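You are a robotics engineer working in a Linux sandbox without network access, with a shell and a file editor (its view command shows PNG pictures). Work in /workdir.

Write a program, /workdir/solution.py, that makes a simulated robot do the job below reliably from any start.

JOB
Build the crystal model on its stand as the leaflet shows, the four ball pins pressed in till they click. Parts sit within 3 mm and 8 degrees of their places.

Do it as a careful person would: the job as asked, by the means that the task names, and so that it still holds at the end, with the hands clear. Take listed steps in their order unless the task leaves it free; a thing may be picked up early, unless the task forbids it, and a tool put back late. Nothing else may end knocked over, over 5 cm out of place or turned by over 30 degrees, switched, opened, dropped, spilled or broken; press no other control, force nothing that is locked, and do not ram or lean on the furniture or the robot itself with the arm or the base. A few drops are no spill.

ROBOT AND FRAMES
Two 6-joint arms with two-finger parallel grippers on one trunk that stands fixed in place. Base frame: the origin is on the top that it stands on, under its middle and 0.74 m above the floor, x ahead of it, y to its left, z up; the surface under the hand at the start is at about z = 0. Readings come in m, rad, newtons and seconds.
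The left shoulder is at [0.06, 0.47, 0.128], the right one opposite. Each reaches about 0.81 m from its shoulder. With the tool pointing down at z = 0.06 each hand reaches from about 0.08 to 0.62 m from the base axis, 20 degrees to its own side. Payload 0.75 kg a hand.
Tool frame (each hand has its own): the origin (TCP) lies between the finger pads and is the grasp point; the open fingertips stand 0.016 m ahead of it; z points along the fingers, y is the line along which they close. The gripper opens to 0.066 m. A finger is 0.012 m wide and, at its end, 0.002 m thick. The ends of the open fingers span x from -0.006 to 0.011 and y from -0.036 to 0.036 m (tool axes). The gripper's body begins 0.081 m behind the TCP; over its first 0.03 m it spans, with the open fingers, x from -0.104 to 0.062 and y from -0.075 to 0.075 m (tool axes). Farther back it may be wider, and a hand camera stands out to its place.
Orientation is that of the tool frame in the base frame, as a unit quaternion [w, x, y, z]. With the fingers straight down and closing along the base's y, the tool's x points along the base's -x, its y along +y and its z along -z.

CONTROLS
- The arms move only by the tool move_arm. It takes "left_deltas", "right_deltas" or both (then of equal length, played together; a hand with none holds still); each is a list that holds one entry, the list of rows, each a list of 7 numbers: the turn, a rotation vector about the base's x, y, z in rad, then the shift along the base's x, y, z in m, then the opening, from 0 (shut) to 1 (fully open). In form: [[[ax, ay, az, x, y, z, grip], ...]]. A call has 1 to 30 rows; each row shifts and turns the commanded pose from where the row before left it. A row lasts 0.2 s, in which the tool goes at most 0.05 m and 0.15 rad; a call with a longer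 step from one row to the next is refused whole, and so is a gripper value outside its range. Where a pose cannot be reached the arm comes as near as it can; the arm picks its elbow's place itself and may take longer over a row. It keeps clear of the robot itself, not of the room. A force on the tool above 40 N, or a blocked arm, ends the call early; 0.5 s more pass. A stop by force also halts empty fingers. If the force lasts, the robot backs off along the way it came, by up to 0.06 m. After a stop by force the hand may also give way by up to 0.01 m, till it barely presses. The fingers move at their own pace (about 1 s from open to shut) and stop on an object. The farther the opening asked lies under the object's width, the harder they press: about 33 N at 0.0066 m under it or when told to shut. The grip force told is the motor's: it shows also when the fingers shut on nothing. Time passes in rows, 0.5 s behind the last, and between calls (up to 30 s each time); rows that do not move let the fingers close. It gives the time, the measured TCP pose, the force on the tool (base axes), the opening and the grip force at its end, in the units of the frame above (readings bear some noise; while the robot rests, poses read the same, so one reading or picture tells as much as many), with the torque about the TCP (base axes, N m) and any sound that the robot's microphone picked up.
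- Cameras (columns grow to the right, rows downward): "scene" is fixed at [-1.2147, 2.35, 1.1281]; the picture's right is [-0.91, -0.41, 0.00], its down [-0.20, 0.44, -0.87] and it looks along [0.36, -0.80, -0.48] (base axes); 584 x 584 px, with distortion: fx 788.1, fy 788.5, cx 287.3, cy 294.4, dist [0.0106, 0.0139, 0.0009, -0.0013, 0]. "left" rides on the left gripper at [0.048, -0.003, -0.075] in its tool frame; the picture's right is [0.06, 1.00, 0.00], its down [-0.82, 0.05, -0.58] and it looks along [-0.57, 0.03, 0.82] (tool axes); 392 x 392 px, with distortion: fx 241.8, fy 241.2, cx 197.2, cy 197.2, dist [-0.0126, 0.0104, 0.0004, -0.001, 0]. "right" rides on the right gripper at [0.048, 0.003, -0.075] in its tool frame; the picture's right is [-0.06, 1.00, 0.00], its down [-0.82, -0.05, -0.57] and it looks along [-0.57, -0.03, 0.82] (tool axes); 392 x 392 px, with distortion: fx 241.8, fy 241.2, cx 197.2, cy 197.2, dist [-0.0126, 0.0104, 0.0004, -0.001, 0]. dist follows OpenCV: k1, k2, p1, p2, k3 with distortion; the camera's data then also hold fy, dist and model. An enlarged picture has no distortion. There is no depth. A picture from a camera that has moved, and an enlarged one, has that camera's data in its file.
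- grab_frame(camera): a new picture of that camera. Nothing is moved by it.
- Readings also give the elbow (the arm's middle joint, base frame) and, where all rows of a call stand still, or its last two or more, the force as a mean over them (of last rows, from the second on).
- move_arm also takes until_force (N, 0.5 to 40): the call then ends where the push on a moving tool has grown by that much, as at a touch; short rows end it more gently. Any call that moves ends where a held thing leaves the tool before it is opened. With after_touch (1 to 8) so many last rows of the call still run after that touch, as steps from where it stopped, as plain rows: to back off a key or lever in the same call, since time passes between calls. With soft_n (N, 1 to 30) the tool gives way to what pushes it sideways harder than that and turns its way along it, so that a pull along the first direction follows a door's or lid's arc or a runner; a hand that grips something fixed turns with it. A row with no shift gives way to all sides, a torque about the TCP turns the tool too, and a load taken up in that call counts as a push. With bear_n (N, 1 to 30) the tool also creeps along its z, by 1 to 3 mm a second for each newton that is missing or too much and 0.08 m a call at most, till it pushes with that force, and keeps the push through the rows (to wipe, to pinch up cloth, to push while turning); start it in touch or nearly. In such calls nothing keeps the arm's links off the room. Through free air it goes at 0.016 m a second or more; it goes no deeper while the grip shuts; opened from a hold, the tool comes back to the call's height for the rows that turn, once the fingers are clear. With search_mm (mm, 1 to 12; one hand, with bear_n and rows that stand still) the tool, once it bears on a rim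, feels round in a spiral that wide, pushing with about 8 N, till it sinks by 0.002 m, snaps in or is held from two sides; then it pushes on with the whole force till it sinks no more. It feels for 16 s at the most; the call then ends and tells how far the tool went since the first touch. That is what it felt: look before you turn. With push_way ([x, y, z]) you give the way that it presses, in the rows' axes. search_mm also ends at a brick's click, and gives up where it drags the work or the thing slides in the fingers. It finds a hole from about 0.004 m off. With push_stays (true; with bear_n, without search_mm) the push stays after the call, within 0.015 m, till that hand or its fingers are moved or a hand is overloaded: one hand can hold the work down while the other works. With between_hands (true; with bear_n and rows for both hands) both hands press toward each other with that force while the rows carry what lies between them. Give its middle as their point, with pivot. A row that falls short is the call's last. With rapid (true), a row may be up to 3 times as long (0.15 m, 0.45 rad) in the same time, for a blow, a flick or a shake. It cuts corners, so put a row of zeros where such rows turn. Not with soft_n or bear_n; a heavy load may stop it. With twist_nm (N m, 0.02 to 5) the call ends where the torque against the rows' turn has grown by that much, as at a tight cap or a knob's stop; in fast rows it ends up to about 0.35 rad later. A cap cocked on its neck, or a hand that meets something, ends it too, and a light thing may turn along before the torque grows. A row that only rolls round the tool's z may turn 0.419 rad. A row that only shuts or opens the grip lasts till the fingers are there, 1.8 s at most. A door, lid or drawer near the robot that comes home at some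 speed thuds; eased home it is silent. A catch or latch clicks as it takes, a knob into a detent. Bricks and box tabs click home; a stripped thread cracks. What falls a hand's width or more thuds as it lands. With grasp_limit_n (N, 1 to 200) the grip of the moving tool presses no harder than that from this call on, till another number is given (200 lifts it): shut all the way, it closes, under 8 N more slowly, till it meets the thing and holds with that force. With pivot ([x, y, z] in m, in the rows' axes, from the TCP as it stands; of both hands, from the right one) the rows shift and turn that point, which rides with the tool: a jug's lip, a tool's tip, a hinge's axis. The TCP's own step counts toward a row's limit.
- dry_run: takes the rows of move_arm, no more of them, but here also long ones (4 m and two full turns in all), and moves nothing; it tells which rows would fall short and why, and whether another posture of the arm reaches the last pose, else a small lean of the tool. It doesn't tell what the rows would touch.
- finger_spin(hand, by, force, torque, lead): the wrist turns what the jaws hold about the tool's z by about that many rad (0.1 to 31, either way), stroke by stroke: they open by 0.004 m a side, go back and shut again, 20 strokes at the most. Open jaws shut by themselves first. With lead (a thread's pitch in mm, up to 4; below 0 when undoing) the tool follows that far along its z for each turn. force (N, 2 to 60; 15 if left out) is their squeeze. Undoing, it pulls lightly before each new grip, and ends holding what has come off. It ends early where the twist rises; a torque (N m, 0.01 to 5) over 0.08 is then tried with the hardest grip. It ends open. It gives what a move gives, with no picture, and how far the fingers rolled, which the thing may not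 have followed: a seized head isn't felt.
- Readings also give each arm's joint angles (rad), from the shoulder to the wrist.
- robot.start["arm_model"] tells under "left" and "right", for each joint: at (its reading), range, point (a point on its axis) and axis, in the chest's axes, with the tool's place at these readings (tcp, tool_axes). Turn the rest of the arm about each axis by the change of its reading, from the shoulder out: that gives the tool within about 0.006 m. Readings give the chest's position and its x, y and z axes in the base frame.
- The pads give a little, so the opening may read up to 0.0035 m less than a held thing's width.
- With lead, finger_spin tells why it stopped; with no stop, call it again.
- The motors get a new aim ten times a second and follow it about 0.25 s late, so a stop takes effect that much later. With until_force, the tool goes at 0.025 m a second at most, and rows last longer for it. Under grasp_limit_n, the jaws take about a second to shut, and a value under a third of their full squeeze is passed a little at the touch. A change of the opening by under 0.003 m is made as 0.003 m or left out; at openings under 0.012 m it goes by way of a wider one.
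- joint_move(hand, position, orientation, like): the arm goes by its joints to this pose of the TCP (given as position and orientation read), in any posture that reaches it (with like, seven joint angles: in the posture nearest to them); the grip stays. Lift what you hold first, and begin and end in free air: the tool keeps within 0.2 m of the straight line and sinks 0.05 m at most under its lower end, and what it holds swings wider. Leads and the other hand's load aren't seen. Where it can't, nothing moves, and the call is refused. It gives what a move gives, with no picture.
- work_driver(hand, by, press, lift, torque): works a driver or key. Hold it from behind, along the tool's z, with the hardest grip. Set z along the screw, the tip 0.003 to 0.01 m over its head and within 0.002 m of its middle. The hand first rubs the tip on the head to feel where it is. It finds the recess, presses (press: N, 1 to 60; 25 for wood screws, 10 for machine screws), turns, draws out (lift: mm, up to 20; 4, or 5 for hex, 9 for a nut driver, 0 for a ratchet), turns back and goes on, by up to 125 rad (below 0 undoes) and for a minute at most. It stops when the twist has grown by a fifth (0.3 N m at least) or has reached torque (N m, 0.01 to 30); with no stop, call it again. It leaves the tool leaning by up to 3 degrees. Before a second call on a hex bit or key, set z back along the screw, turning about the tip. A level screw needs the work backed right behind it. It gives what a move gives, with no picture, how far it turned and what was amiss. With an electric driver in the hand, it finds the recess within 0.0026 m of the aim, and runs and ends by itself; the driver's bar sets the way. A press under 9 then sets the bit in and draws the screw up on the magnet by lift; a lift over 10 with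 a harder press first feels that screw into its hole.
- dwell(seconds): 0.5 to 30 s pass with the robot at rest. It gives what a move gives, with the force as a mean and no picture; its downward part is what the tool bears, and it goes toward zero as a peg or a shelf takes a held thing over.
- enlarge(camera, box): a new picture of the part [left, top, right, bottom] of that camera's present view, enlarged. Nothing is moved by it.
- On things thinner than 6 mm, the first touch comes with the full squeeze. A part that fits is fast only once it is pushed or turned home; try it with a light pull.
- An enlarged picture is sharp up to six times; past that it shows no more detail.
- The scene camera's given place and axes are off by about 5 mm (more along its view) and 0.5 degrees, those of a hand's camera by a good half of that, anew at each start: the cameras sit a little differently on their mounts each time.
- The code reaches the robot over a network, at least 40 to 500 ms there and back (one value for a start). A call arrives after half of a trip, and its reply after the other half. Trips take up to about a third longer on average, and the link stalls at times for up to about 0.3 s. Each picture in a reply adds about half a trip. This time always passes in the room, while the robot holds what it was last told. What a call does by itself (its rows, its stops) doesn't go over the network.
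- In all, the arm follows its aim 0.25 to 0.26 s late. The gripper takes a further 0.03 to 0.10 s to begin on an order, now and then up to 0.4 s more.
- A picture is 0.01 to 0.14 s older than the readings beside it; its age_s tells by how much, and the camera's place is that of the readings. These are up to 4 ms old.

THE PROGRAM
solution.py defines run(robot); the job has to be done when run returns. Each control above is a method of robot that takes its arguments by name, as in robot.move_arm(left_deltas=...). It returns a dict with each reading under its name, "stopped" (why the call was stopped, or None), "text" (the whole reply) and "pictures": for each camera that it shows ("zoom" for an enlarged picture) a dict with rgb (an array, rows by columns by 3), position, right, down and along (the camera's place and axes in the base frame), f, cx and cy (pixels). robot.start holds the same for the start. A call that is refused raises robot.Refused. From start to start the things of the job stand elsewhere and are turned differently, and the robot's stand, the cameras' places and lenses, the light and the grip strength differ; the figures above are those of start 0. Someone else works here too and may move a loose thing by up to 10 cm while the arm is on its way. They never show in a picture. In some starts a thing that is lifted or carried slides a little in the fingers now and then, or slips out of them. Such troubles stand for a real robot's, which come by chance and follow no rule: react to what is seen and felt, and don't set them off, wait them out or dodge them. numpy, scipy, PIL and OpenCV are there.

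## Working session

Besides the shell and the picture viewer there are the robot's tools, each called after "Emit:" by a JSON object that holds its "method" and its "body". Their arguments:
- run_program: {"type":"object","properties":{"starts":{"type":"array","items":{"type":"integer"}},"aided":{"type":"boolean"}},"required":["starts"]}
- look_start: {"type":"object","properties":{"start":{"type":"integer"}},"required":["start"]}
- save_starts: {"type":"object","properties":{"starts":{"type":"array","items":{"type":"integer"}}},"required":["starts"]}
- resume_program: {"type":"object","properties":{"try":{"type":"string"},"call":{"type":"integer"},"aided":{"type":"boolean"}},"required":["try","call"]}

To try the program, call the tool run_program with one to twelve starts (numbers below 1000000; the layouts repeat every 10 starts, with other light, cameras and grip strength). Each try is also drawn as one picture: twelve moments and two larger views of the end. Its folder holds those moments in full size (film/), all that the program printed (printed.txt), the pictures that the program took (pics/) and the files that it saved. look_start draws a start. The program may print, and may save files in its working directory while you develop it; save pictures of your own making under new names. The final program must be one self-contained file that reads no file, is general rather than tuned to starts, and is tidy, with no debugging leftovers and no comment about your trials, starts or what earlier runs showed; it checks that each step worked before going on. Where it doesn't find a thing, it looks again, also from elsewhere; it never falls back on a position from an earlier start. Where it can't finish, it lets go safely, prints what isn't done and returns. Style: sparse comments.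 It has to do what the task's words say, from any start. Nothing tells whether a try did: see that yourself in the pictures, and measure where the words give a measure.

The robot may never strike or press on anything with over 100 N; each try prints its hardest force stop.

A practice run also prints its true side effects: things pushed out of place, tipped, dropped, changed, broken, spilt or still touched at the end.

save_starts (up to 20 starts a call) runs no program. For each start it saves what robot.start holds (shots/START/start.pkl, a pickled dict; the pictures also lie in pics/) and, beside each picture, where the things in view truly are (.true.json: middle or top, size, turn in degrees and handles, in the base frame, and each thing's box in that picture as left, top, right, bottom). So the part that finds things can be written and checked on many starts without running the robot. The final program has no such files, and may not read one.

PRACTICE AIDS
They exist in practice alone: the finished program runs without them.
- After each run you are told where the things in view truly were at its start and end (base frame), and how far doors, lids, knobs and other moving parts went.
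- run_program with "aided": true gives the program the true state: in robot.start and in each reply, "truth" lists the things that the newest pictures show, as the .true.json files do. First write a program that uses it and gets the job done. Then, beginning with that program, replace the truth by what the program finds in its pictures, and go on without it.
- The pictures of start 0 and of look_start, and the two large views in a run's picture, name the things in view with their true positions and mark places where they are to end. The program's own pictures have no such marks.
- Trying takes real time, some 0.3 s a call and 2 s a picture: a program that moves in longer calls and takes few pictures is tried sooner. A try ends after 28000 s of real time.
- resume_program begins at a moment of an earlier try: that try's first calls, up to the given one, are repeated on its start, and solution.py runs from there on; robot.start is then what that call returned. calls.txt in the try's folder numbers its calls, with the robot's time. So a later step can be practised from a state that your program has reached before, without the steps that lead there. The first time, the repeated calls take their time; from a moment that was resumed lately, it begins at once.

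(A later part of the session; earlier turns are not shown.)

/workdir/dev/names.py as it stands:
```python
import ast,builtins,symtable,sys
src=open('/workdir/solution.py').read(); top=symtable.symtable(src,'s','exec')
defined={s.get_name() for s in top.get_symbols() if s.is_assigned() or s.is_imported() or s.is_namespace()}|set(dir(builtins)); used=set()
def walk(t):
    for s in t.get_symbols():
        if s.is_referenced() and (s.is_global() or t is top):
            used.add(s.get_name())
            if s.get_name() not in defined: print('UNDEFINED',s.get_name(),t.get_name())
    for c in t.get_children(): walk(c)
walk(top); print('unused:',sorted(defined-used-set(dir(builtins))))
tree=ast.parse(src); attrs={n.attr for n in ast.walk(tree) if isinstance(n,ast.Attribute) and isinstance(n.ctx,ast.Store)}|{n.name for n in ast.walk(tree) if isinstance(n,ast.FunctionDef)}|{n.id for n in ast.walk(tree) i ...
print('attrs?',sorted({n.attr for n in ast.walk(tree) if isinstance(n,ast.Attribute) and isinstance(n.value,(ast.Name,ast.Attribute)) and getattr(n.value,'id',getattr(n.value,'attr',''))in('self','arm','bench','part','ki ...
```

View /workdir/runs/024_start120/film.png

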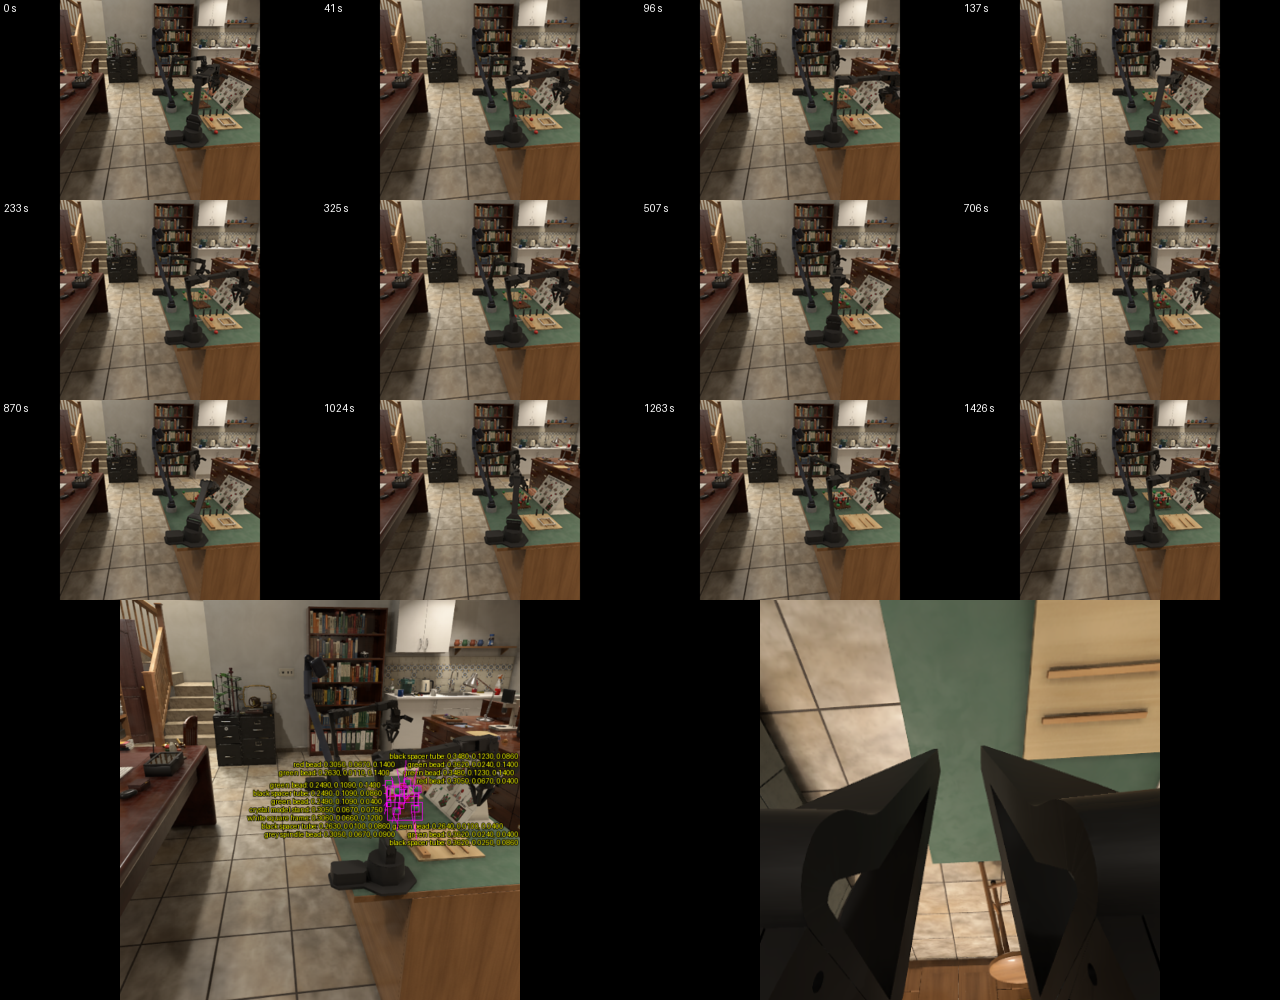

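```bash
cd /workdir && for s in 120 121 122 123 124 125 126 127 128 129; do echo $s $(tail -1 runs/024_start$s/calls.txt); python -c "
from PIL import Image; print(Image.open('runs/024_start$s/film.png').size)"; done; grep -n "click\|snap" solution.py; head -20 runs/024_start126/calls.txt; grep -v "move_arm$\|enlarge$\|grab_frame$" runs/024_start126/calls.txt | head -20; ls dev src
```

```text
120 755 1425.6 s move_arm
(1280, 1000)
121 670 1203.8 s move_arm
(1280, 1000)
122 774 1458.7 s move_arm
(1280, 1000)
123 813 1446.6 s move_arm
(1280, 1000)
124 747 1446.1 s move_arm
(1280, 1000)
125 930 1849.7 s move_arm
(1280, 1000)
126 892 1904.6 s move_arm
(1280, 1000)
127 680 1380.5 s move_arm
(1280, 1000)
128 739 1401.8 s move_arm
(1280, 1000)
129 768 1457.7 s move_arm
(1280, 1000)
167:        self.clicked, self.failed_grasps = False, []
258:            self.clicked |= "snap" in reply["text"] or "click" in reply["text"]
339:        """Winds up the soft joints, step by step, for a straight push at a point of the tool till something clicks."""
344:            if self.clicked or norm(self.force) > 37:
2003:        if kind is PIN and not any(arm.clicked for arm in self.arms):
2014:                self.arms[0].clicked = self.arms[1].clicked = False
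2038:        if not arm.clicked and part.setbacks < 2:
2039:            raise Halt("the pin did not click")
2075:        self.searched = self.arms[0].clicked = self.arms[1].clicked = False
1 4.6 s move_arm
2 7.4 s move_arm
3 12.1 s move_arm
4 12.5 s enlarge
5 15.6 s move_arm
6 15.9 s enlarge
7 18.8 s move_arm
8 19.1 s enlarge
9 22.5 s move_arm
10 22.8 s enlarge
11 25.9 s move_arm
12 26.3 s enlarge
13 29.4 s move_arm
14 29.8 s enlarge
15 33.5 s move_arm
16 33.8 s enlarge
17 36.7 s move_arm
18 37.1 s enlarge
19 41.8 s move_arm
20 42.1 s enlarge
273 636.2 s dry_run
274 636.6 s dry_run
275 637.0 s dry_run
276 637.5 s dry_run
277 637.8 s dry_run
278 638.2 s dry_run
279 638.6 s dry_run
281 640.6 s dry_run
529 1152.0 s dry_run
723 1550.8 s dry_run
724 1551.2 s dry_run
725 1551.6 s dry_run
726 1552.0 s dry_run
727 1552.5 s dry_run
dev:
base0.py
build.sh
cal.pkl
calls.py
dryfit.py
dryfit2.py
dryfit3.py
e.py
final_024.py
geofit.py
good_018.py
good_020.py
kin.py
lib.py
mont.py
names.py
nt.sh
rec.py
show.py
stitch.py
sub.py
t.py
t2.py
t3.py
t4.py
t5.py
t6.py
t7.py
t8.py
t9.py
t_enter.py
t_hold.py
t_lying.py
t_plan.py
t_push.py
t_route.py
t_slide.py
t_stand.py
t_top.py
t_tube.py
t_turn.py
trays.pkl
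x_drop.py
x_dry.py
x_dry2.py
x_ghost.py
x_none.py
x_pins.py
x_servo.py
x_stair.py
x_survey.py

src:
a_base.py
b_arm.py
c_view.py
c_wfit.py
c_xkit.py
d_cal.py
e_find.py
f_bench.py
g_plan.py
h_build.py
```

```bash
cd /workdir && sed -n 1930,2122p solution.py
```

```text
    def goals(self, kind, seats):
        entry = (SOCKET_TOP if kind is PIN else ROD_TOP) + kind.foot - seats[0][2]
        fall = 0.0 if kind in (PIN, FRAME) else np.clip(entry - 0.025, 0, 0.07)
        return [Goal(self.bench.stand @ pose(seat), entry + HOVER, fall) for seat in seats]

    def mount(self, arm, seats):
        """Threads the held part on its rod, or sets it in its socket, and lets go."""
        bench, kind = self.bench, arm.held
        self.attempts += 1
        clear = self.measure_hold(arm)
        if kind is PIN or not clear:
            self.find_stand(arm)
            clear = self.measure_hold(arm) or clear or isinstance(kind, Bead)
        plan = self.plan_held(arm, self.goals(kind, seats))
        if not plan or not clear or self.attempts > 5:
            return self.put_down(arm)
        self.travel(arm, self.hover(arm, plan))
        if not self.measure_hold(arm) and self.attempts % 2:
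            raise Halt(f"the {kind.name} cannot be made out in the fingers")
        if angle(arm.hold[:3, 2], plan.grasp.hold[:3, 2]) > 0.05 + 0.04 * self.attempts:
            raise Halt(f"the {kind.name} has turned in the fingers")
        seat, entry = inv(bench.stand) @ plan.T, plan.goal.rise - HOVER
        T = self.stand_below(arm) @ seat
        feet = CORNERS if kind is FRAME else CENTRE - kind.foot * UP
        self.line_up(arm, T, entry, feet)
        self.enter(arm, T, entry, feet)
        self.lower(arm, T, plan.fall + (-0.002 if kind is PIN else 0.001), 0.012, False)
        self.release(arm)
        del arm.failed_grasps[-1:]
        part = Part(kind, bench.stand @ seat)
        bench.loose.append(part)
        arm.glide(shifted(T, max(plan.goal.rise, 0.03) * UP) @ inv(arm.hold), 0.02)
        self.finish(part, seat[:3, 3], [self.picture(arm, placed(T, kind.spheres() + [0, 0, 0, 0.015]))])

    def stand_below(self, arm):
        """The stand's pose as this hand sees it from where it hovers."""
        view, spread = self.picture(arm), (0.002, 0.002, 0.01, 0.002, 0.002, 0.0007)
        fit = fit_stand(view, self.bench.stand, self.bench.fitted, self.bench.before_stand(arm), spread)
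        if fit.support > 0.5:
            self.bench.move_stand(fit.T)
            return fit.T
        if self.attempts < 2:
            self.find_stand(arm)
            raise Halt("the stand was not where it had been")
        return self.bench.stand

    def line_up(self, arm, T, entry, feet):
        """Brings the part's feet just above their places, anew if it slides in the fingers meanwhile."""
        for _ in range(3):
            before = apply(arm.hold, feet)
            arm.settle(self.lower(arm, T, entry + 0.005), before)
            self.measure_hold(arm, (0.45,))
            if norm(apply(arm.hold, feet) - before).max() < 0.0015:
                break

    def enter(self, arm, T, entry, feet):
        """Starts the part on its rod or in its socket. The joints stick, so this may take a second push."""
        for push in (0.012, 0.019):
            self.lower(arm, T, entry - push, 0.006, False)
            self.measure_hold(arm, (0.45,))
            miss = apply(inv(T) @ arm.tool() @ arm.hold, feet) - feet
            depth, aside = entry - miss[:, 2].max(), norm(miss[:, :2]).max()
            if aside > 0.004 or depth < 0.0015:
                break
            if depth > 0.0035:
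                return
        arm.glide(shifted(arm.tool(), 0.025 * UP))
        raise Halt(f"the {arm.held.name} did not go on")

    def finish(self, part, seat, views):
        """Presses a pin home, and checks that the part has come to rest in its seat."""
        bench, kind = self.bench, part.kind
        if kind is PIN and not any(arm.clicked for arm in self.arms):
            self.press(part)
            views = [self.picture(self.active, np.array([[*part.place, 0.03]]))]
        seated = aimed(pose(seat, (inv(bench.stand) @ part.T)[:3, :3]), UP * np.sign(part.T[2, 2]))
        for look in range(4):
            if look or not views:
                self.find_stand(self.arm_for(part.place), views)
                views.append(self.picture(self.active, placed(bench.stand @ seated, kind.spheres() + [0, 0, 0, 0.015])))
            T = bench.stand @ seated
            fit = fit_part(views[-1:], kind, T, 0.03, 0.002, bench.blockers(part.place))
            if fit.support > 0.55 and norm(offset(fit.T, T)[3:] * [0.7, 0.7, 1]) < 0.003:
                self.arms[0].clicked = self.arms[1].clicked = False
                bench.forget(part)
                return bench.fitted.append(Part(kind, seated))
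        bench.forget(part)
        raise Missing(part.place)

    def press(self, part):
        arm, tool = pressing_pose(self.bench, sorted(self.arms, key=lambda arm: arm is not self.active), part)
        arm.grip = (PIN.width + RELEASE_PLAY) / FULL_GAP
        self.travel(arm, arm.joints_for(shifted(tool, 0.03 * UP))[0])
        views = [self.picture(arm, np.array([[*part.place, 0.035]]))]
        fit = fit_part(views, PIN, shifted(part.T, 0.004 * UP), 0, 0.003, self.bench.blockers(part.place))
        if fit.support < 0.5:
            self.bench.forget(part)
            raise Missing(part.place)
        arm.set_gap(PRESS_GAP)
        over = shifted(tool, 0.7 * (fit.T[:3, 3] - part.place) * [1, 1, 0] + 0.013 * UP)
        arm.glide(over)
        arm.settle(over, PRESSED, 0.001)
        arm.glide(tool, 0.006, False)
        try:
            arm.push_down(PRESSED)
        finally:
            arm.glide(shifted(tool, 0.03 * UP))
        if not arm.clicked and part.setbacks < 2:
            raise Halt("the pin did not click")

    # ------------------------------------------------------------ the steps

    def open_seats(self, places, z):
        return [seat for seat in places + z * UP if all(norm(part.place - seat) > 0.005 for part in self.bench.fitted)]

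    def advance(self, kind, seats):
        """Does the next thing that brings a part of this kind to one of the seats."""
        bench, arm = self.bench, self.active
        if arm and arm.has_lost():
            self.release(arm)
            self.lost = arm.tool()[:3, 3]
        if arm and arm.held:
            return self.mount(arm, seats)
        if self.lost is not None:
            place, self.lost = self.lost, None
            return self.search_near(place)
        parts = [part for part in bench.loose if part.kind.layer == kind.layer]
        for part, seat in product(parts, seats):
            if part.kind is kind and norm((part.place - apply(bench.stand, seat)) * [1, 1, 0.5]) < 0.008:
                part.T, part.setbacks = pose(apply(bench.stand, seat), part.T[:3, :3]), part.setbacks + 1
                return self.finish(part, seat, [])
        efforts = [part.setbacks + 2.5 * (part.kind is not kind) + norm(part.place - bench.site) for part in parts]
        part = parts[np.argmin(efforts)] if parts else None
        if part and part.setbacks > 4:  # what is known of the loose parts may be wrong
            bench.loose, part = [], None
        if not part or ((part.kind is not kind or part.setbacks > 2) and bench.missing(kind) > 0 and not self.searched):
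            self.searched = True
            return self.search_all()
        part.setbacks += 1
        self.inspect(part, part.doubted_by or self.arm_for(part.place))
        if part.kind is not kind or bench.threaded(part):
            return
        goals = self.goals(kind, seats)
        plan = self.plan_for(part, goals)
        self.searched = self.arms[0].clicked = self.arms[1].clicked = False
        plan.arm.failed_grasps.append(plan.grasp.tool)  # until the part has arrived
        self.pick(part, plan.arm, plan.grasp)
        if not any(plan.goal is goal for goal in goals):
            self.put_down(plan.arm, plan.goal)
            plan.arm.failed_grasps.pop()

    def build(self):
        try:
            self.survey()
        except Halt:
            self.survey()
        for kind, places, z in STEPS:
            trouble = f"no {kind.name} was found"
            for _ in range(8 * len(places) + 12):
                seats = self.open_seats(places, z)
                if not seats:
                    break
                try:
                    self.advance(kind, seats)
                except Halt as halt:
                    trouble, self.lost = halt, halt.place
            if self.open_seats(places, z):
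                raise Halt(trouble)

    def withdraw(self):
        """Lays down whatever is still held, and takes the hands away."""
        for _ in range(3):
            try:
                if self.active and self.active.has_lost():
                    self.release(self.active)
                if self.active and self.active.held:
                    self.put_down(self.active)
                return self.use(None)
            except Halt as halt:
                print(f"While withdrawing: {halt}.")


def run(robot):
    builder = Builder(robot)
    try:
        builder.build()
    except Halt as halt:
        print(f"Stopped, because {halt}.")
    finally:
        left = [f"{len(seats)} x {kind.name}" for kind, *where in STEPS if (seats := builder.open_seats(*where))]
        print(f"Not fitted: {', '.join(left)}." if left else "The model is built.")
        builder.withdraw()
```

```bash
cd /workdir && sed -n 140,420p solution.py; cat dev/build.sh; cat dev/x_pins.py; cat dev/x_none.py
```

```text
class OutOfReach(Halt):
    """The robot has held an arm back from its own body."""


class Missing(Halt):
    """A part is no longer at the place where it was."""

    def __init__(self, place):
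        super().__init__("a part has gone from its place")
        self.place = place


def camera_pose(picture):
    return pose(picture["position"], rot(rotvec(np.array([picture[axis] for axis in ("right", "down", "along")]).T)))


class Arm:
    def __init__(self, robot, side):
        model = robot.start["arm_model"][side]
        self.robot, self.side = robot, side
        self.shoulder = np.add(robot.start["chest position"], model["point"][1])
        self.sign = np.sign(model["axis"][0][2])
        self.cal, self.origin, self.friction = np.zeros(len(CAL_SPREAD)), np.eye(4), FRICTION
        self.grip, self.cast = 1.0, (0.0, 0.0)
        self.held = self.hold = self.width = self.first_gap = None
        self.clicked, self.failed_grasps = False, []
        self.read(robot.start)
        self.mount = inv(self.reading) @ camera_pose(robot.start["pictures"][side])
        self.sync()

    def read(self, reply):
        w, x, y, z = reply[self.side + "_orientation"]
        self.reading = pose(reply[self.side + "_position"], Rotation.from_quat([x, y, z, w]).as_matrix())
        self.q = np.delete(reply[self.side + "_joint angles"], 2)
        self.gap = reply[self.side + "_finger_gap"]
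        self.force = np.array(reply[self.side + "_force"])

    def sync(self):
        self.command, self.in_step = self.q - SAG * self.gravity(self.q), False

    def chain(self, q):
        """The nominal tool pose, and a point on each joint's axis with that axis."""
        q, s = np.asarray(q, float), self.sign
        waist = about(2, s * q[..., 0])
        elbow = self.shoulder + waist @ about(1, q[..., 1]) @ UPPER_ARM
        fore = waist @ about(1, q[..., 1] + q[..., 2] - np.pi / 2) @ about(0, s * q[..., 3])
        wrist = elbow + FOREARM * fore[..., 0]
        hand = fore @ about(1, q[..., 4]) @ about(0, s * q[..., 5])
        shoulder = np.broadcast_to(self.shoulder, elbow.shape)
        points = np.stack([shoulder, shoulder, elbow, wrist, wrist, wrist], -2)
        axes = np.stack([s * waist[..., 2], waist[..., 1], waist[..., 1], s * fore[..., 0], fore[..., 1],
                         s * hand[..., 0]], -2)
        return pose(wrist + HAND * hand[..., 0], hand @ WRIST_TO_TOOL), points, axes

    def gravity(self, q):
        T, points, axes = self.chain(q)
        shoulder, elbow, wrist = points[..., 1, :], points[..., 2, :], points[..., 3, :]
        torque = np.zeros(np.shape(q))
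        for joints, mass, centre in ((2, 0.79, 0.3 * shoulder + 0.7 * elbow), (3, 0.8, 0.45 * elbow + 0.55 * wrist),
                                     (6, 0.75, apply(T, [-0.02, 0, -0.1]))):
            moment = np.cross(centre[..., None, :] - points, -9.81 * mass * UP)
            torque[..., :joints] += np.sum(moment * axes, -1)[..., :joints]
        return torque

    def base(self):
        return self.origin @ pose(self.shoulder + self.cal[15:18], rot(self.cal[12:15])) @ pose(-self.shoulder)

    def bend(self, q):
        return self.cal[:6] + self.cal[6:12] * self.gravity(q)

    def tool_at(self, q):
        return self.base() @ self.chain(q + self.bend(q))[0]

    def tool(self):
        return self.tool_at(self.q) @ inv(self.chain(self.q)[0]) @ self.reading

    def camera_at(self, q, reading):
        return self.tool_at(q) @ pose(self.cal[21:24], rot(self.cal[18:21])) @ inv(self.chain(q)[0]) @ reading

    def camera_twists(self, q):
        """How each calibration value turns and shifts the camera, about the base's origin."""
        T, points, axes = self.chain(q + self.bend(q))

        def turns(axes, points):
            return np.c_[axes, np.cross(points, axes)]

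        joints, still = turns(axes, points), np.zeros((3, 3))
        return np.r_[joints, joints * self.gravity(q)[:, None], turns(np.eye(3), self.shoulder),
                     np.c_[still, np.eye(3)], turns(T[:3, :3].T, T[:3, 3]), np.c_[still, T[:3, :3].T]].T

    def joints_for(self, T):
        """Joint readings at which the tool truly has the pose T, and whether they are usable."""
        T, s = inv(self.base()) @ T, self.sign
        w = T[..., :3, 3] - HAND * T[..., :3, 2] - self.shoulder
        upper, crook, d = norm(UPPER_ARM), np.arctan2(UPPER_ARM[0], UPPER_ARM[2]), norm(w)
        yaw = np.arctan2(w[..., 1], w[..., 0])
        lift = angle(w, UP) - np.arccos(np.clip((upper ** 2 + d * d - FOREARM ** 2) / (2 * upper * d), -1, 1)) - crook
        elbow = np.arccos(np.clip((d * d - upper ** 2 - FOREARM ** 2) / (2 * upper * FOREARM), -1, 1)) + crook
        fore = about(2, yaw) @ about(1, lift + elbow - np.pi / 2)
        M = np.swapaxes(fore, -1, -2) @ T[..., :3, :3] @ WRIST_TO_TOOL.T
        true = np.stack([s * yaw, lift, elbow, s * np.arctan2(M[..., 1, 0], -M[..., 2, 0]),
                         np.arccos(np.clip(M[..., 0, 0], -1, 1)), s * np.arctan2(M[..., 0, 1], M[..., 0, 2])], -1)
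        q = true - self.bend(true - self.cal[:6])
        return q, np.all((q > Q_LOW) & (q < Q_HIGH), -1)

    def rows(self, moves):
        return {self.side + "_deltas": [[[*map(float, move), float(self.grip)] for move in moves]]}

    def send(self, moves):
        for i in range(0, len(moves), 30):
            try:
                reply = self.robot.move_arm(**self.rows(moves[i:i + 30]))
            except self.robot.Refused as refusal:
                self.sync()
                raise Halt(f"a move of the {self.side} arm was refused: {refusal}") from refusal
            self.read(reply)
            self.clicked |= "snap" in reply["text"] or "click" in reply["text"]
            if reply["stopped"]:
                self.sync()
                raise Halt(f"the {self.side} arm's move ended early: {reply['stopped']}")
            if "out of reach" in reply["text"]:
                self.sync()
                raise OutOfReach(f"a place is out of the {self.side} arm's reach")

    def can_follow(self, path):
        qs = between([self.command, *(path - SAG * self.gravity(np.array(path)))], 30 // len(path))
        try:
            return "fall short" not in self.robot.dry_run(**self.rows(deltas(self.chain(qs)[0])))["text"]
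        except self.robot.Refused:
            return False

    def follow(self, path, step=0.035, free=True):
        """Moves through joint readings, with commands that lead them by the sag and the friction."""
        fine = between([self.q, *path], 24)
        run = np.r_[0, np.cumsum(self.row_shares(fine, step))]
        marks = np.linspace(0, run[-1], int(np.ceil(run[-1])) + 1)
        if run[-1] > 0.5:
            marks = np.unique(np.r_[marks, 0.35 * marks[1], run[-1] - marks[1] * np.array([0.45, 0.15, 0.04])])
        aims = np.stack([np.interp(marks, run, joint) for joint in fine.T], -1)
        ways = np.clip(np.diff(aims, axis=0) / np.diff(marks)[:, None] * run[-1] / 0.002, -1, 1)
        self.steer(aims[1:] - SAG * self.gravity(aims[1:]) + ways * self.friction)
        miss = self.q - path[-1]
        if np.abs(miss).max() > 0.08:
            self.sync()
            raise Halt(f"the {self.side} arm fell short")
        if free:
            self.friction = np.clip(self.friction - 0.12 * ways[-1] * miss * self.in_step, FRICTION / 2, 2 * FRICTION)
            self.command = self.command + (0.5 if self.in_step else 1) * miss
            self.in_step = True

    def row_shares(self, qs, step):
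        moves = deltas(self.chain(qs)[0])
        return np.maximum.reduce([norm(moves[:, 3:]) / step, norm(moves[:, :3]) / min(0.14, 4 * step),
                                  np.abs(np.diff(qs, axis=0)).max(1) / (5 * step)]) + 1e-9

    def steer(self, commands):
        commands = np.r_[[self.command], commands]
        counts = np.ceil(self.row_shares(commands, 0.047) * 0.97).astype(int)
        rows = [np.linspace(a, b, n, endpoint=False) for a, b, n in zip(commands, commands[1:], counts)]
        self.command = commands[-1]
        self.send(np.r_[deltas(self.chain(np.concatenate(rows + [commands[-1:]]))[0]), np.zeros((1, 6))])

    def straight(self, start, end, n=4):
        return self.joints_for(np.array([nudged(start, k * offset(end, start) / n) for k in range(1, n + 1)]))[0]

    def glide(self, T, step=0.012, free=True):
        self.follow(self.straight(self.tool(), T), step, free)

    def settle(self, T, point=(0, 0, 0), within=0.0007):
        """Corrects the pose until a point of the tool is over its aim."""
        for _ in range(6):
            miss = apply(self.tool(), point) - apply(T, point)
            if norm(miss * [1, 1, 0.4]).max() < within:
                break
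            self.glide(T)
            within *= 1.12

    def approach(self, T, slack):
        """Moves along the fingers to the pose, easing off at a touch, and tells whether it got within the slack."""
        with suppress(OutOfReach):
            self.glide(backed(T, 0.012))
            calm = self.force
            self.glide(T, 0.006)
            if (calm - self.force) @ T[:3, 2] > 6:
                self.glide(backed(self.tool(), 0.001))
            else:
                self.settle(T, within=0.0012)
        return norm(offset(self.tool(), T)[3:]) < slack

    def has_lost(self):
        return self.held and self.gap < 0.78 * self.width - 0.003

    def set_gap(self, gap):
        self.grip = np.clip(gap / FULL_GAP, 0, 1)
        self.send(np.zeros((2, 6)))

    def push_down(self, point):
        """Winds up the soft joints, step by step, for a straight push at a point of the tool till something clicks."""
        T, joints, axes = self.chain(self.q + self.bend(self.q))
        wind = GIVE * np.sum(np.cross(apply(T, point) - joints, -UP) * axes, 1)
        start, q, tool, aim = self.command, self.q, self.tool(), self.tool()
        for force in range(4, 48, 4):
            if self.clicked or norm(self.force) > 37:
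                break
            aim = shifted(aim, (apply(tool, point) - apply(self.tool(), point)) * [0.7, 0.7, 0])
            self.steer([start + force * wind + self.joints_for(aim)[0] - q])
        self.steer([start])


def between(knots, n):
    return np.concatenate([np.linspace(a, b, n, endpoint=False) for a, b in zip(knots, knots[1:])] + [knots[-1:]])


def deltas(T):
    return np.c_[rotvec(T[1:, :3, :3] @ np.swapaxes(T[:-1, :3, :3], 1, 2)), np.diff(T[:, :3, 3], axis=0)]


# ---------------------------------------------------------------- pictures

FINGER_HULL = np.array([[x, y, z] for z, xs, ys in ((0.018, (-0.004, 0.009), (-0.0015, 0.004)),
                                                    (-0.06, (-0.025, 0.031), (0.0, 0.023))) for x in xs for y in ys])


class View:
    """A picture of a hand camera, placed by its arm's calibration."""

    def __init__(self, arm, picture):
        self.arm, self.q, self.gap, self.rgb = arm, arm.q, arm.gap, picture["rgb"]
        self.f, self.centre = picture["f"], np.array([picture["cx"], picture["cy"]])
        self.reading = camera_pose(picture)
        self.found = {}
        self.place()
        self.free = np.full(self.rgb.shape[:2], 255, np.uint8)
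        for side in (-1, 1):
            self.hide(apply(arm.tool_at(self.q), (FINGER_HULL + [0, self.gap / 2, 0]) * [1, side, 1]))

    def place(self):
        self.T = self.arm.camera_at(self.q, self.reading)
        self.eye = self.T[:3, 3]

    def hide(self, X):
        cv2.fillConvexPoly(self.free, cv2.convexHull(self.project(X).clip(-3e4, 3e4).astype(np.int32)), 0)

    def project(self, X):
        Y = (X - self.eye) @ self.T[:3, :3]
        return Y[..., :2] / np.maximum(Y[..., 2:], 1e-3) * self.f + self.centre

    def rays(self, uv):
        return unit(np.concatenate([(uv - self.centre) / self.f, np.ones_like(uv[..., :1])], -1))

    @lru_cache(48)
    def layer(self, name, blur=0.7):
        """An image in which the named material stands out bright."""
        green, warm, light = shades(self.rgb, blur)
        return LAYERS[name](green - self.arm.cast[0], warm - self.arm.cast[1], light).astype(np.float32)

    @lru_cache(8)
    def edges(self, blur):
        """The direction of the edge at each pixel, faint or strong, as a vector of the doubled angle."""
        dy, dx = np.gradient(self.layer("any", blur), axis=(0, 1))
        power = np.sum(dx * dx + dy * dy, 2)
        scale = np.sqrt(power * (cv2.dilate(power, np.ones((3, 3))) + 4 * np.median(power))) + 1e-9
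        return np.dstack([np.sum(dx * dx - dy * dy, 2), np.sum(2 * dx * dy, 2)]) / scale[..., None]

    def balls(self, colour):
        if colour not in self.found:
            self.found[colour] = find_balls(self, colour)
        return self.found[colour]

    def sees(self, uv):
        return sample(self.free, uv) > 252

    def values(self, name, uv):
        return sample(self.layer(name), uv)[self.sees(uv)]


BALL_LEVELS = {"green": 0.45, "red": 0.26}
LAYERS = {
    "any": lambda green, warm, light: np.dstack([0.6 * green, 0.3 * warm, 0.6 * light]),
#!/bin/bash
# build.sh            final program
# build.sh FILES...   with the recorder and these dev files
cd /workdir
if [ $# -gt 0 ]; then cat src/*.py dev/rec.py > solution.py; for f in "$@"; do cat dev/$f >> solution.py; done
else cat src/*.py | grep -v '#D$' > solution.py; fi
python3 -m py_compile solution.py && wc -l solution.py
python3 dev/names.py
def press(self, arm, T):
    start = arm.command; arm.heard = ""
    ball = apply(inv(arm.base()), T[:3, 3]); _, points, axes = arm.chain(arm.q + arm.bend(arm.q))
    lever = np.sum(np.cross(ball - points, -UP) * axes, 1)
    note('lever', lever, 'flex', arm.cal[6:12] * 1000)
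    self.lower(arm, T, 0, 0.006, False)
    start = arm.command
    for f in (0, 6, 12, 18, 24, 30, 36, 44, 52, 60):
        arm.steer([start + f * lever * (SAG + arm.cal[6:12].clip(0))])
        r = self.robot.log[-1][2]; Tn, points, axes = arm.chain(arm.q)
        tau = np.sum((np.cross(Tn[:3, 3] - points, arm.force) + r[arm.side + '_torque']) * axes, 1)
        note('press', f, 'F', arm.force, 'tau', tau, 'lag', (arm.command - arm.q) * 1000, 'ball', offset(arm.tool() @ arm.hold, T)[3:] * 1000)
        if 'click' in arm.heard and f >= 24 or norm(arm.force) > 34: break
    arm.steer([start])
    self.measure_hold(arm)
Builder.press = press
def main(b):
    global STEPS
    survey = b.survey
    def s():
        survey()
        b.bench.fitted = [Part(k, pose(p + z * UP)) for k, ps, z in STEPS[:3] for p in ps]
    b.survey = s
    STEPS = STEPS[:4]
    b.build()
```

```bash
cd /workdir && cmp solution.py dev/final_024.py && cat > dev/check_end.py <<'EOF'
import json


def run(robot):
    print("keys", [k for k in robot.start if k not in ("pictures", "text")])
    for cam in ("scene", "left", "right"):
        r = robot.grab_frame(camera=cam)
        print(cam, json.dumps(r.get("truth"), default=str)[:6000])
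EOF
cp dev/check_end.py solution.py; grep -n "^STEPS" -A12 dev/final_024.py; grep -n "^CORNERS\|^SOCKET\|^CENTRE\|^FACES\|^PIN\b\|ROD_TOP =" dev/final_024.py
```

```text
763:STEPS = [(RED, CENTRE, 0.04), (SPINDLE, CENTRE, 0.09), (GREEN, CORNERS, 0.04), (PIN, SOCKETS, 0.09),
764-         (TUBE, CORNERS, 0.086), (RED, CENTRE, 0.14), (FRAME, CENTRE, 0.12), (GREEN, CORNERS, 0.14)]
765-
766-
767-def deck_outline(eye):
768-    sockets = [ring("brass", c + SOCKET_TOP * UP, 0.00617, keep=lambda out: out @ unit(eye - c) < 0.12)
769-               for c in np.r_[SOCKETS, CENTRE]]
770-    return sockets + slab("wood", eye, 0.075, 0.075, DECK)
771-
772-
773-def tray_outline(eye):
774-    return slab("warm", eye, 0.1352, 0.1252, TRAY_TOP)
775-
668:CORNERS = circle(4) * 0.05 * np.sqrt(2)
669:SOCKETS = heading(np.arange(4) * np.pi / 2) * 0.05
670:CENTRE = np.zeros((1, 3))
672:TRAY_TOP, DECK, SOCKET_TOP, ROD_TOP = 0.009, 0.024, 0.0265, 0.151
758:PIN = Pin("ball pin", "red", 4, 0.078, ball=0.015, stem=0.00287)
759:PIN.width = 0.03
```

Emit:
{"method": "resume_program", "body": {"try": "024_start126", "call": 892, "aided": true}}

```text
start 126: the program ran to its end; ended at 1906 s after 3 calls; force stops 1, the hardest at 40 N; side effects: none; picture: runs/025_start126/film.png
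truly, at the start (base frame, m): crystal model stand middle [0.238, -0.094, 0.075], turned 36.0 degrees; green bead middle [0.116, 0.355, 0.016], turned -118.0 degrees; green bead middle [0.077, 0.243, 0.016], turned -131.0 degrees; green bead middle [0.16, 0.17, 0.017], turned 61.0 degrees; green bead middle [0.453, 0.252, 0.025], turned 150.0 degrees; red bead middle [0.239, 0.195, 0.023], turned 114.0 degrees; green bead middle [0.353, 0.123, 0.025], turned -75.0 degrees; green bead middle [0.55, 0.178, 0.017], turned -9.0 degrees; green bead middle [0.403, 0.379, 0.016], turned 0.0 degrees; green bead middle [0.491, 0.378, 0.016], turned 86.0 degrees; red bead middle [0.413, 0.106, 0.023], turned -139.0 degrees; grey spindle bead middle [0.464, 0.305, 0.045], turned -66.0 degrees; black spacer tube middle [0.255, -0.26, 0.039], turned -90.0 degrees; black spacer tube middle [0.315, -0.26, 0.039], turned -90.0 degrees; black spacer tube middle [0.375, -0.26, 0.039], turned -90.0 degrees; black spacer tube middle [0.435, -0.26, 0.039], turned -90.0 degrees
truly, at the end (base frame, m): crystal model stand middle [0.237, -0.094, 0.075], turned 36.0 degrees; green bead middle [0.249, -0.024, 0.14], turned 24.0 degrees; green bead middle [0.308, -0.105, 0.04], turned 27.0 degrees; green bead middle [0.168, -0.082, 0.04], turned -63.0 degrees; green bead middle [0.226, -0.164, 0.04], turned 133.0 degrees; red bead middle [0.237, -0.094, 0.14], turned 75.0 degrees; green bead middle [0.249, -0.024, 0.04], turned 52.0 degrees; green bead middle [0.226, -0.164, 0.14], turned -11.0 degrees; green bead middle [0.168, -0.082, 0.14], turned 8.0 degrees; green bead middle [0.307, -0.104, 0.14], turned 108.0 degrees; red bead middle [0.238, -0.094, 0.04], turned 161.0 degrees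; grey spindle bead middle [0.237, -0.093, 0.09], turned -179.0 degrees; black spacer tube middle [0.226, -0.164, 0.086], turned -38.0 degrees; black spacer tube middle [0.307, -0.105, 0.086], turned -40.0 degrees; black spacer tube middle [0.168, -0.083, 0.086], turned 68.0 degrees; black spacer tube middle [0.249, -0.024, 0.086], turned -38.0 degrees
top_z": [0.056, 0.116]}, {"name": "black spacer tube", "centre": [0.249, -0.024, 0.086], "size": [0.014, 0.014, 0.06], "yaw": -38.0, "tilt": 0, "foot_top_z": [0.056, 0.116]}]
right [{"name": "crystal model stand", "centre": [0.237, -0.094, 0.075], "size": [0.15, 0.15, 0.151], "yaw": 36.0, "tilt": 0, "foot_top_z": [0.0, 0.151]}, {"name": "green bead", "centre": [0.249, -0.024, 0.14], "size": [0.034, 0.034, 0.032], "yaw": 24.0, "tilt": 0, "foot_top_z": [0.124, 0.155]}, {"name": "green bead", "centre": [0.308, -0.105, 0.04], "size": [0.034, 0.034, 0.032], "yaw": 27.0, "tilt": 0, "foot_top_z": [0.024, 0.056]}, {"name": "green bead", "centre": [0.168, -0.082, 0.04], "size": [0.034, 0.034, 0.032], "yaw": -63.0, "tilt": 180, "foot_top_z": [0.024, 0.056]}, {"name": "green bead", "centre": [0.226, -0.164, 0.04], "size": [0.034, 0.034, 0.032], "yaw": 133.0, "tilt": 0, "foot_top_z": [0.024, 0.056]}, {"name": "red bead", "centre": [0.237, -0.094, 0.14], "size": [0.03, 0.03, 0.027], "yaw": 75.0, "tilt": 0, "foot_top_z": [0.126, 0.153]}, {"name": "green bead", "centre": [0.249, -0.024, 0.04], "size": [0.034, 0.034, 0.032], "yaw": 52.0, "tilt": 0, "foot_top_z": [0.024, 0.056]}, {"name": "green bead", "centre": [0.226, -0.164, 0.14], "size": [0.034, 0.034, 0.032], "yaw": -11.0, "tilt": 180, "foot_top_z": [0.124, 0.155]}, {"name": "green bead", "centre": [0.168, -0.082, 0.14], "size": [0.034, 0.034, 0.032], "yaw": 8.0, "tilt": 0, "foot_top_z":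 [0.124, 0.155]}, {"name": "green bead", "centre": [0.307, -0.104, 0.14], "size": [0.034, 0.034, 0.032], "yaw": 108.0, "tilt": 0, "foot_top_z": [0.124, 0.155]}, {"name": "red bead", "centre": [0.238, -0.094, 0.04], "size": [0.03, 0.03, 0.027], "yaw": 161.0, "tilt": 0, "foot_top_z": [0.026, 0.053]}, {"name": "grey spindle bead", "centre": [0.237, -0.093, 0.09], "size": [0.024, 0.024, 0.073], "yaw": -179.0, "tilt": 0, "foot_top_z": [0.053, 0.126]}, {"name": "black spacer tube", "centre": [0.226, -0.164, 0.086], "size": [0.014, 0.014, 0.06], "yaw": -38.0, "tilt": 0, "foot_top_z": [0.056, 0.116]}, {"name": "black spacer tube", "centre": [0.307, -0.105, 0.086], "size": [0.014, 0.014, 0.06], "yaw": -40.0, "tilt": 0, "foot_top_z": [0.056, 0.116]}, {"name": "black spacer tube", "centre": [0.168, -0.083, 0.086], "size": [0.014, 0.014, 0.06], "yaw": 68.0, "tilt": 0, "foot_top_z": [0.056, 0.116]}, {"name": "black spacer tube", "centre": [0.249, -0.024, 0.086], "size": [0.014, 0.014, 0.06], "yaw": -38.0, "tilt": 0, "foot_top_z": [0.056, 0.116]}]
```

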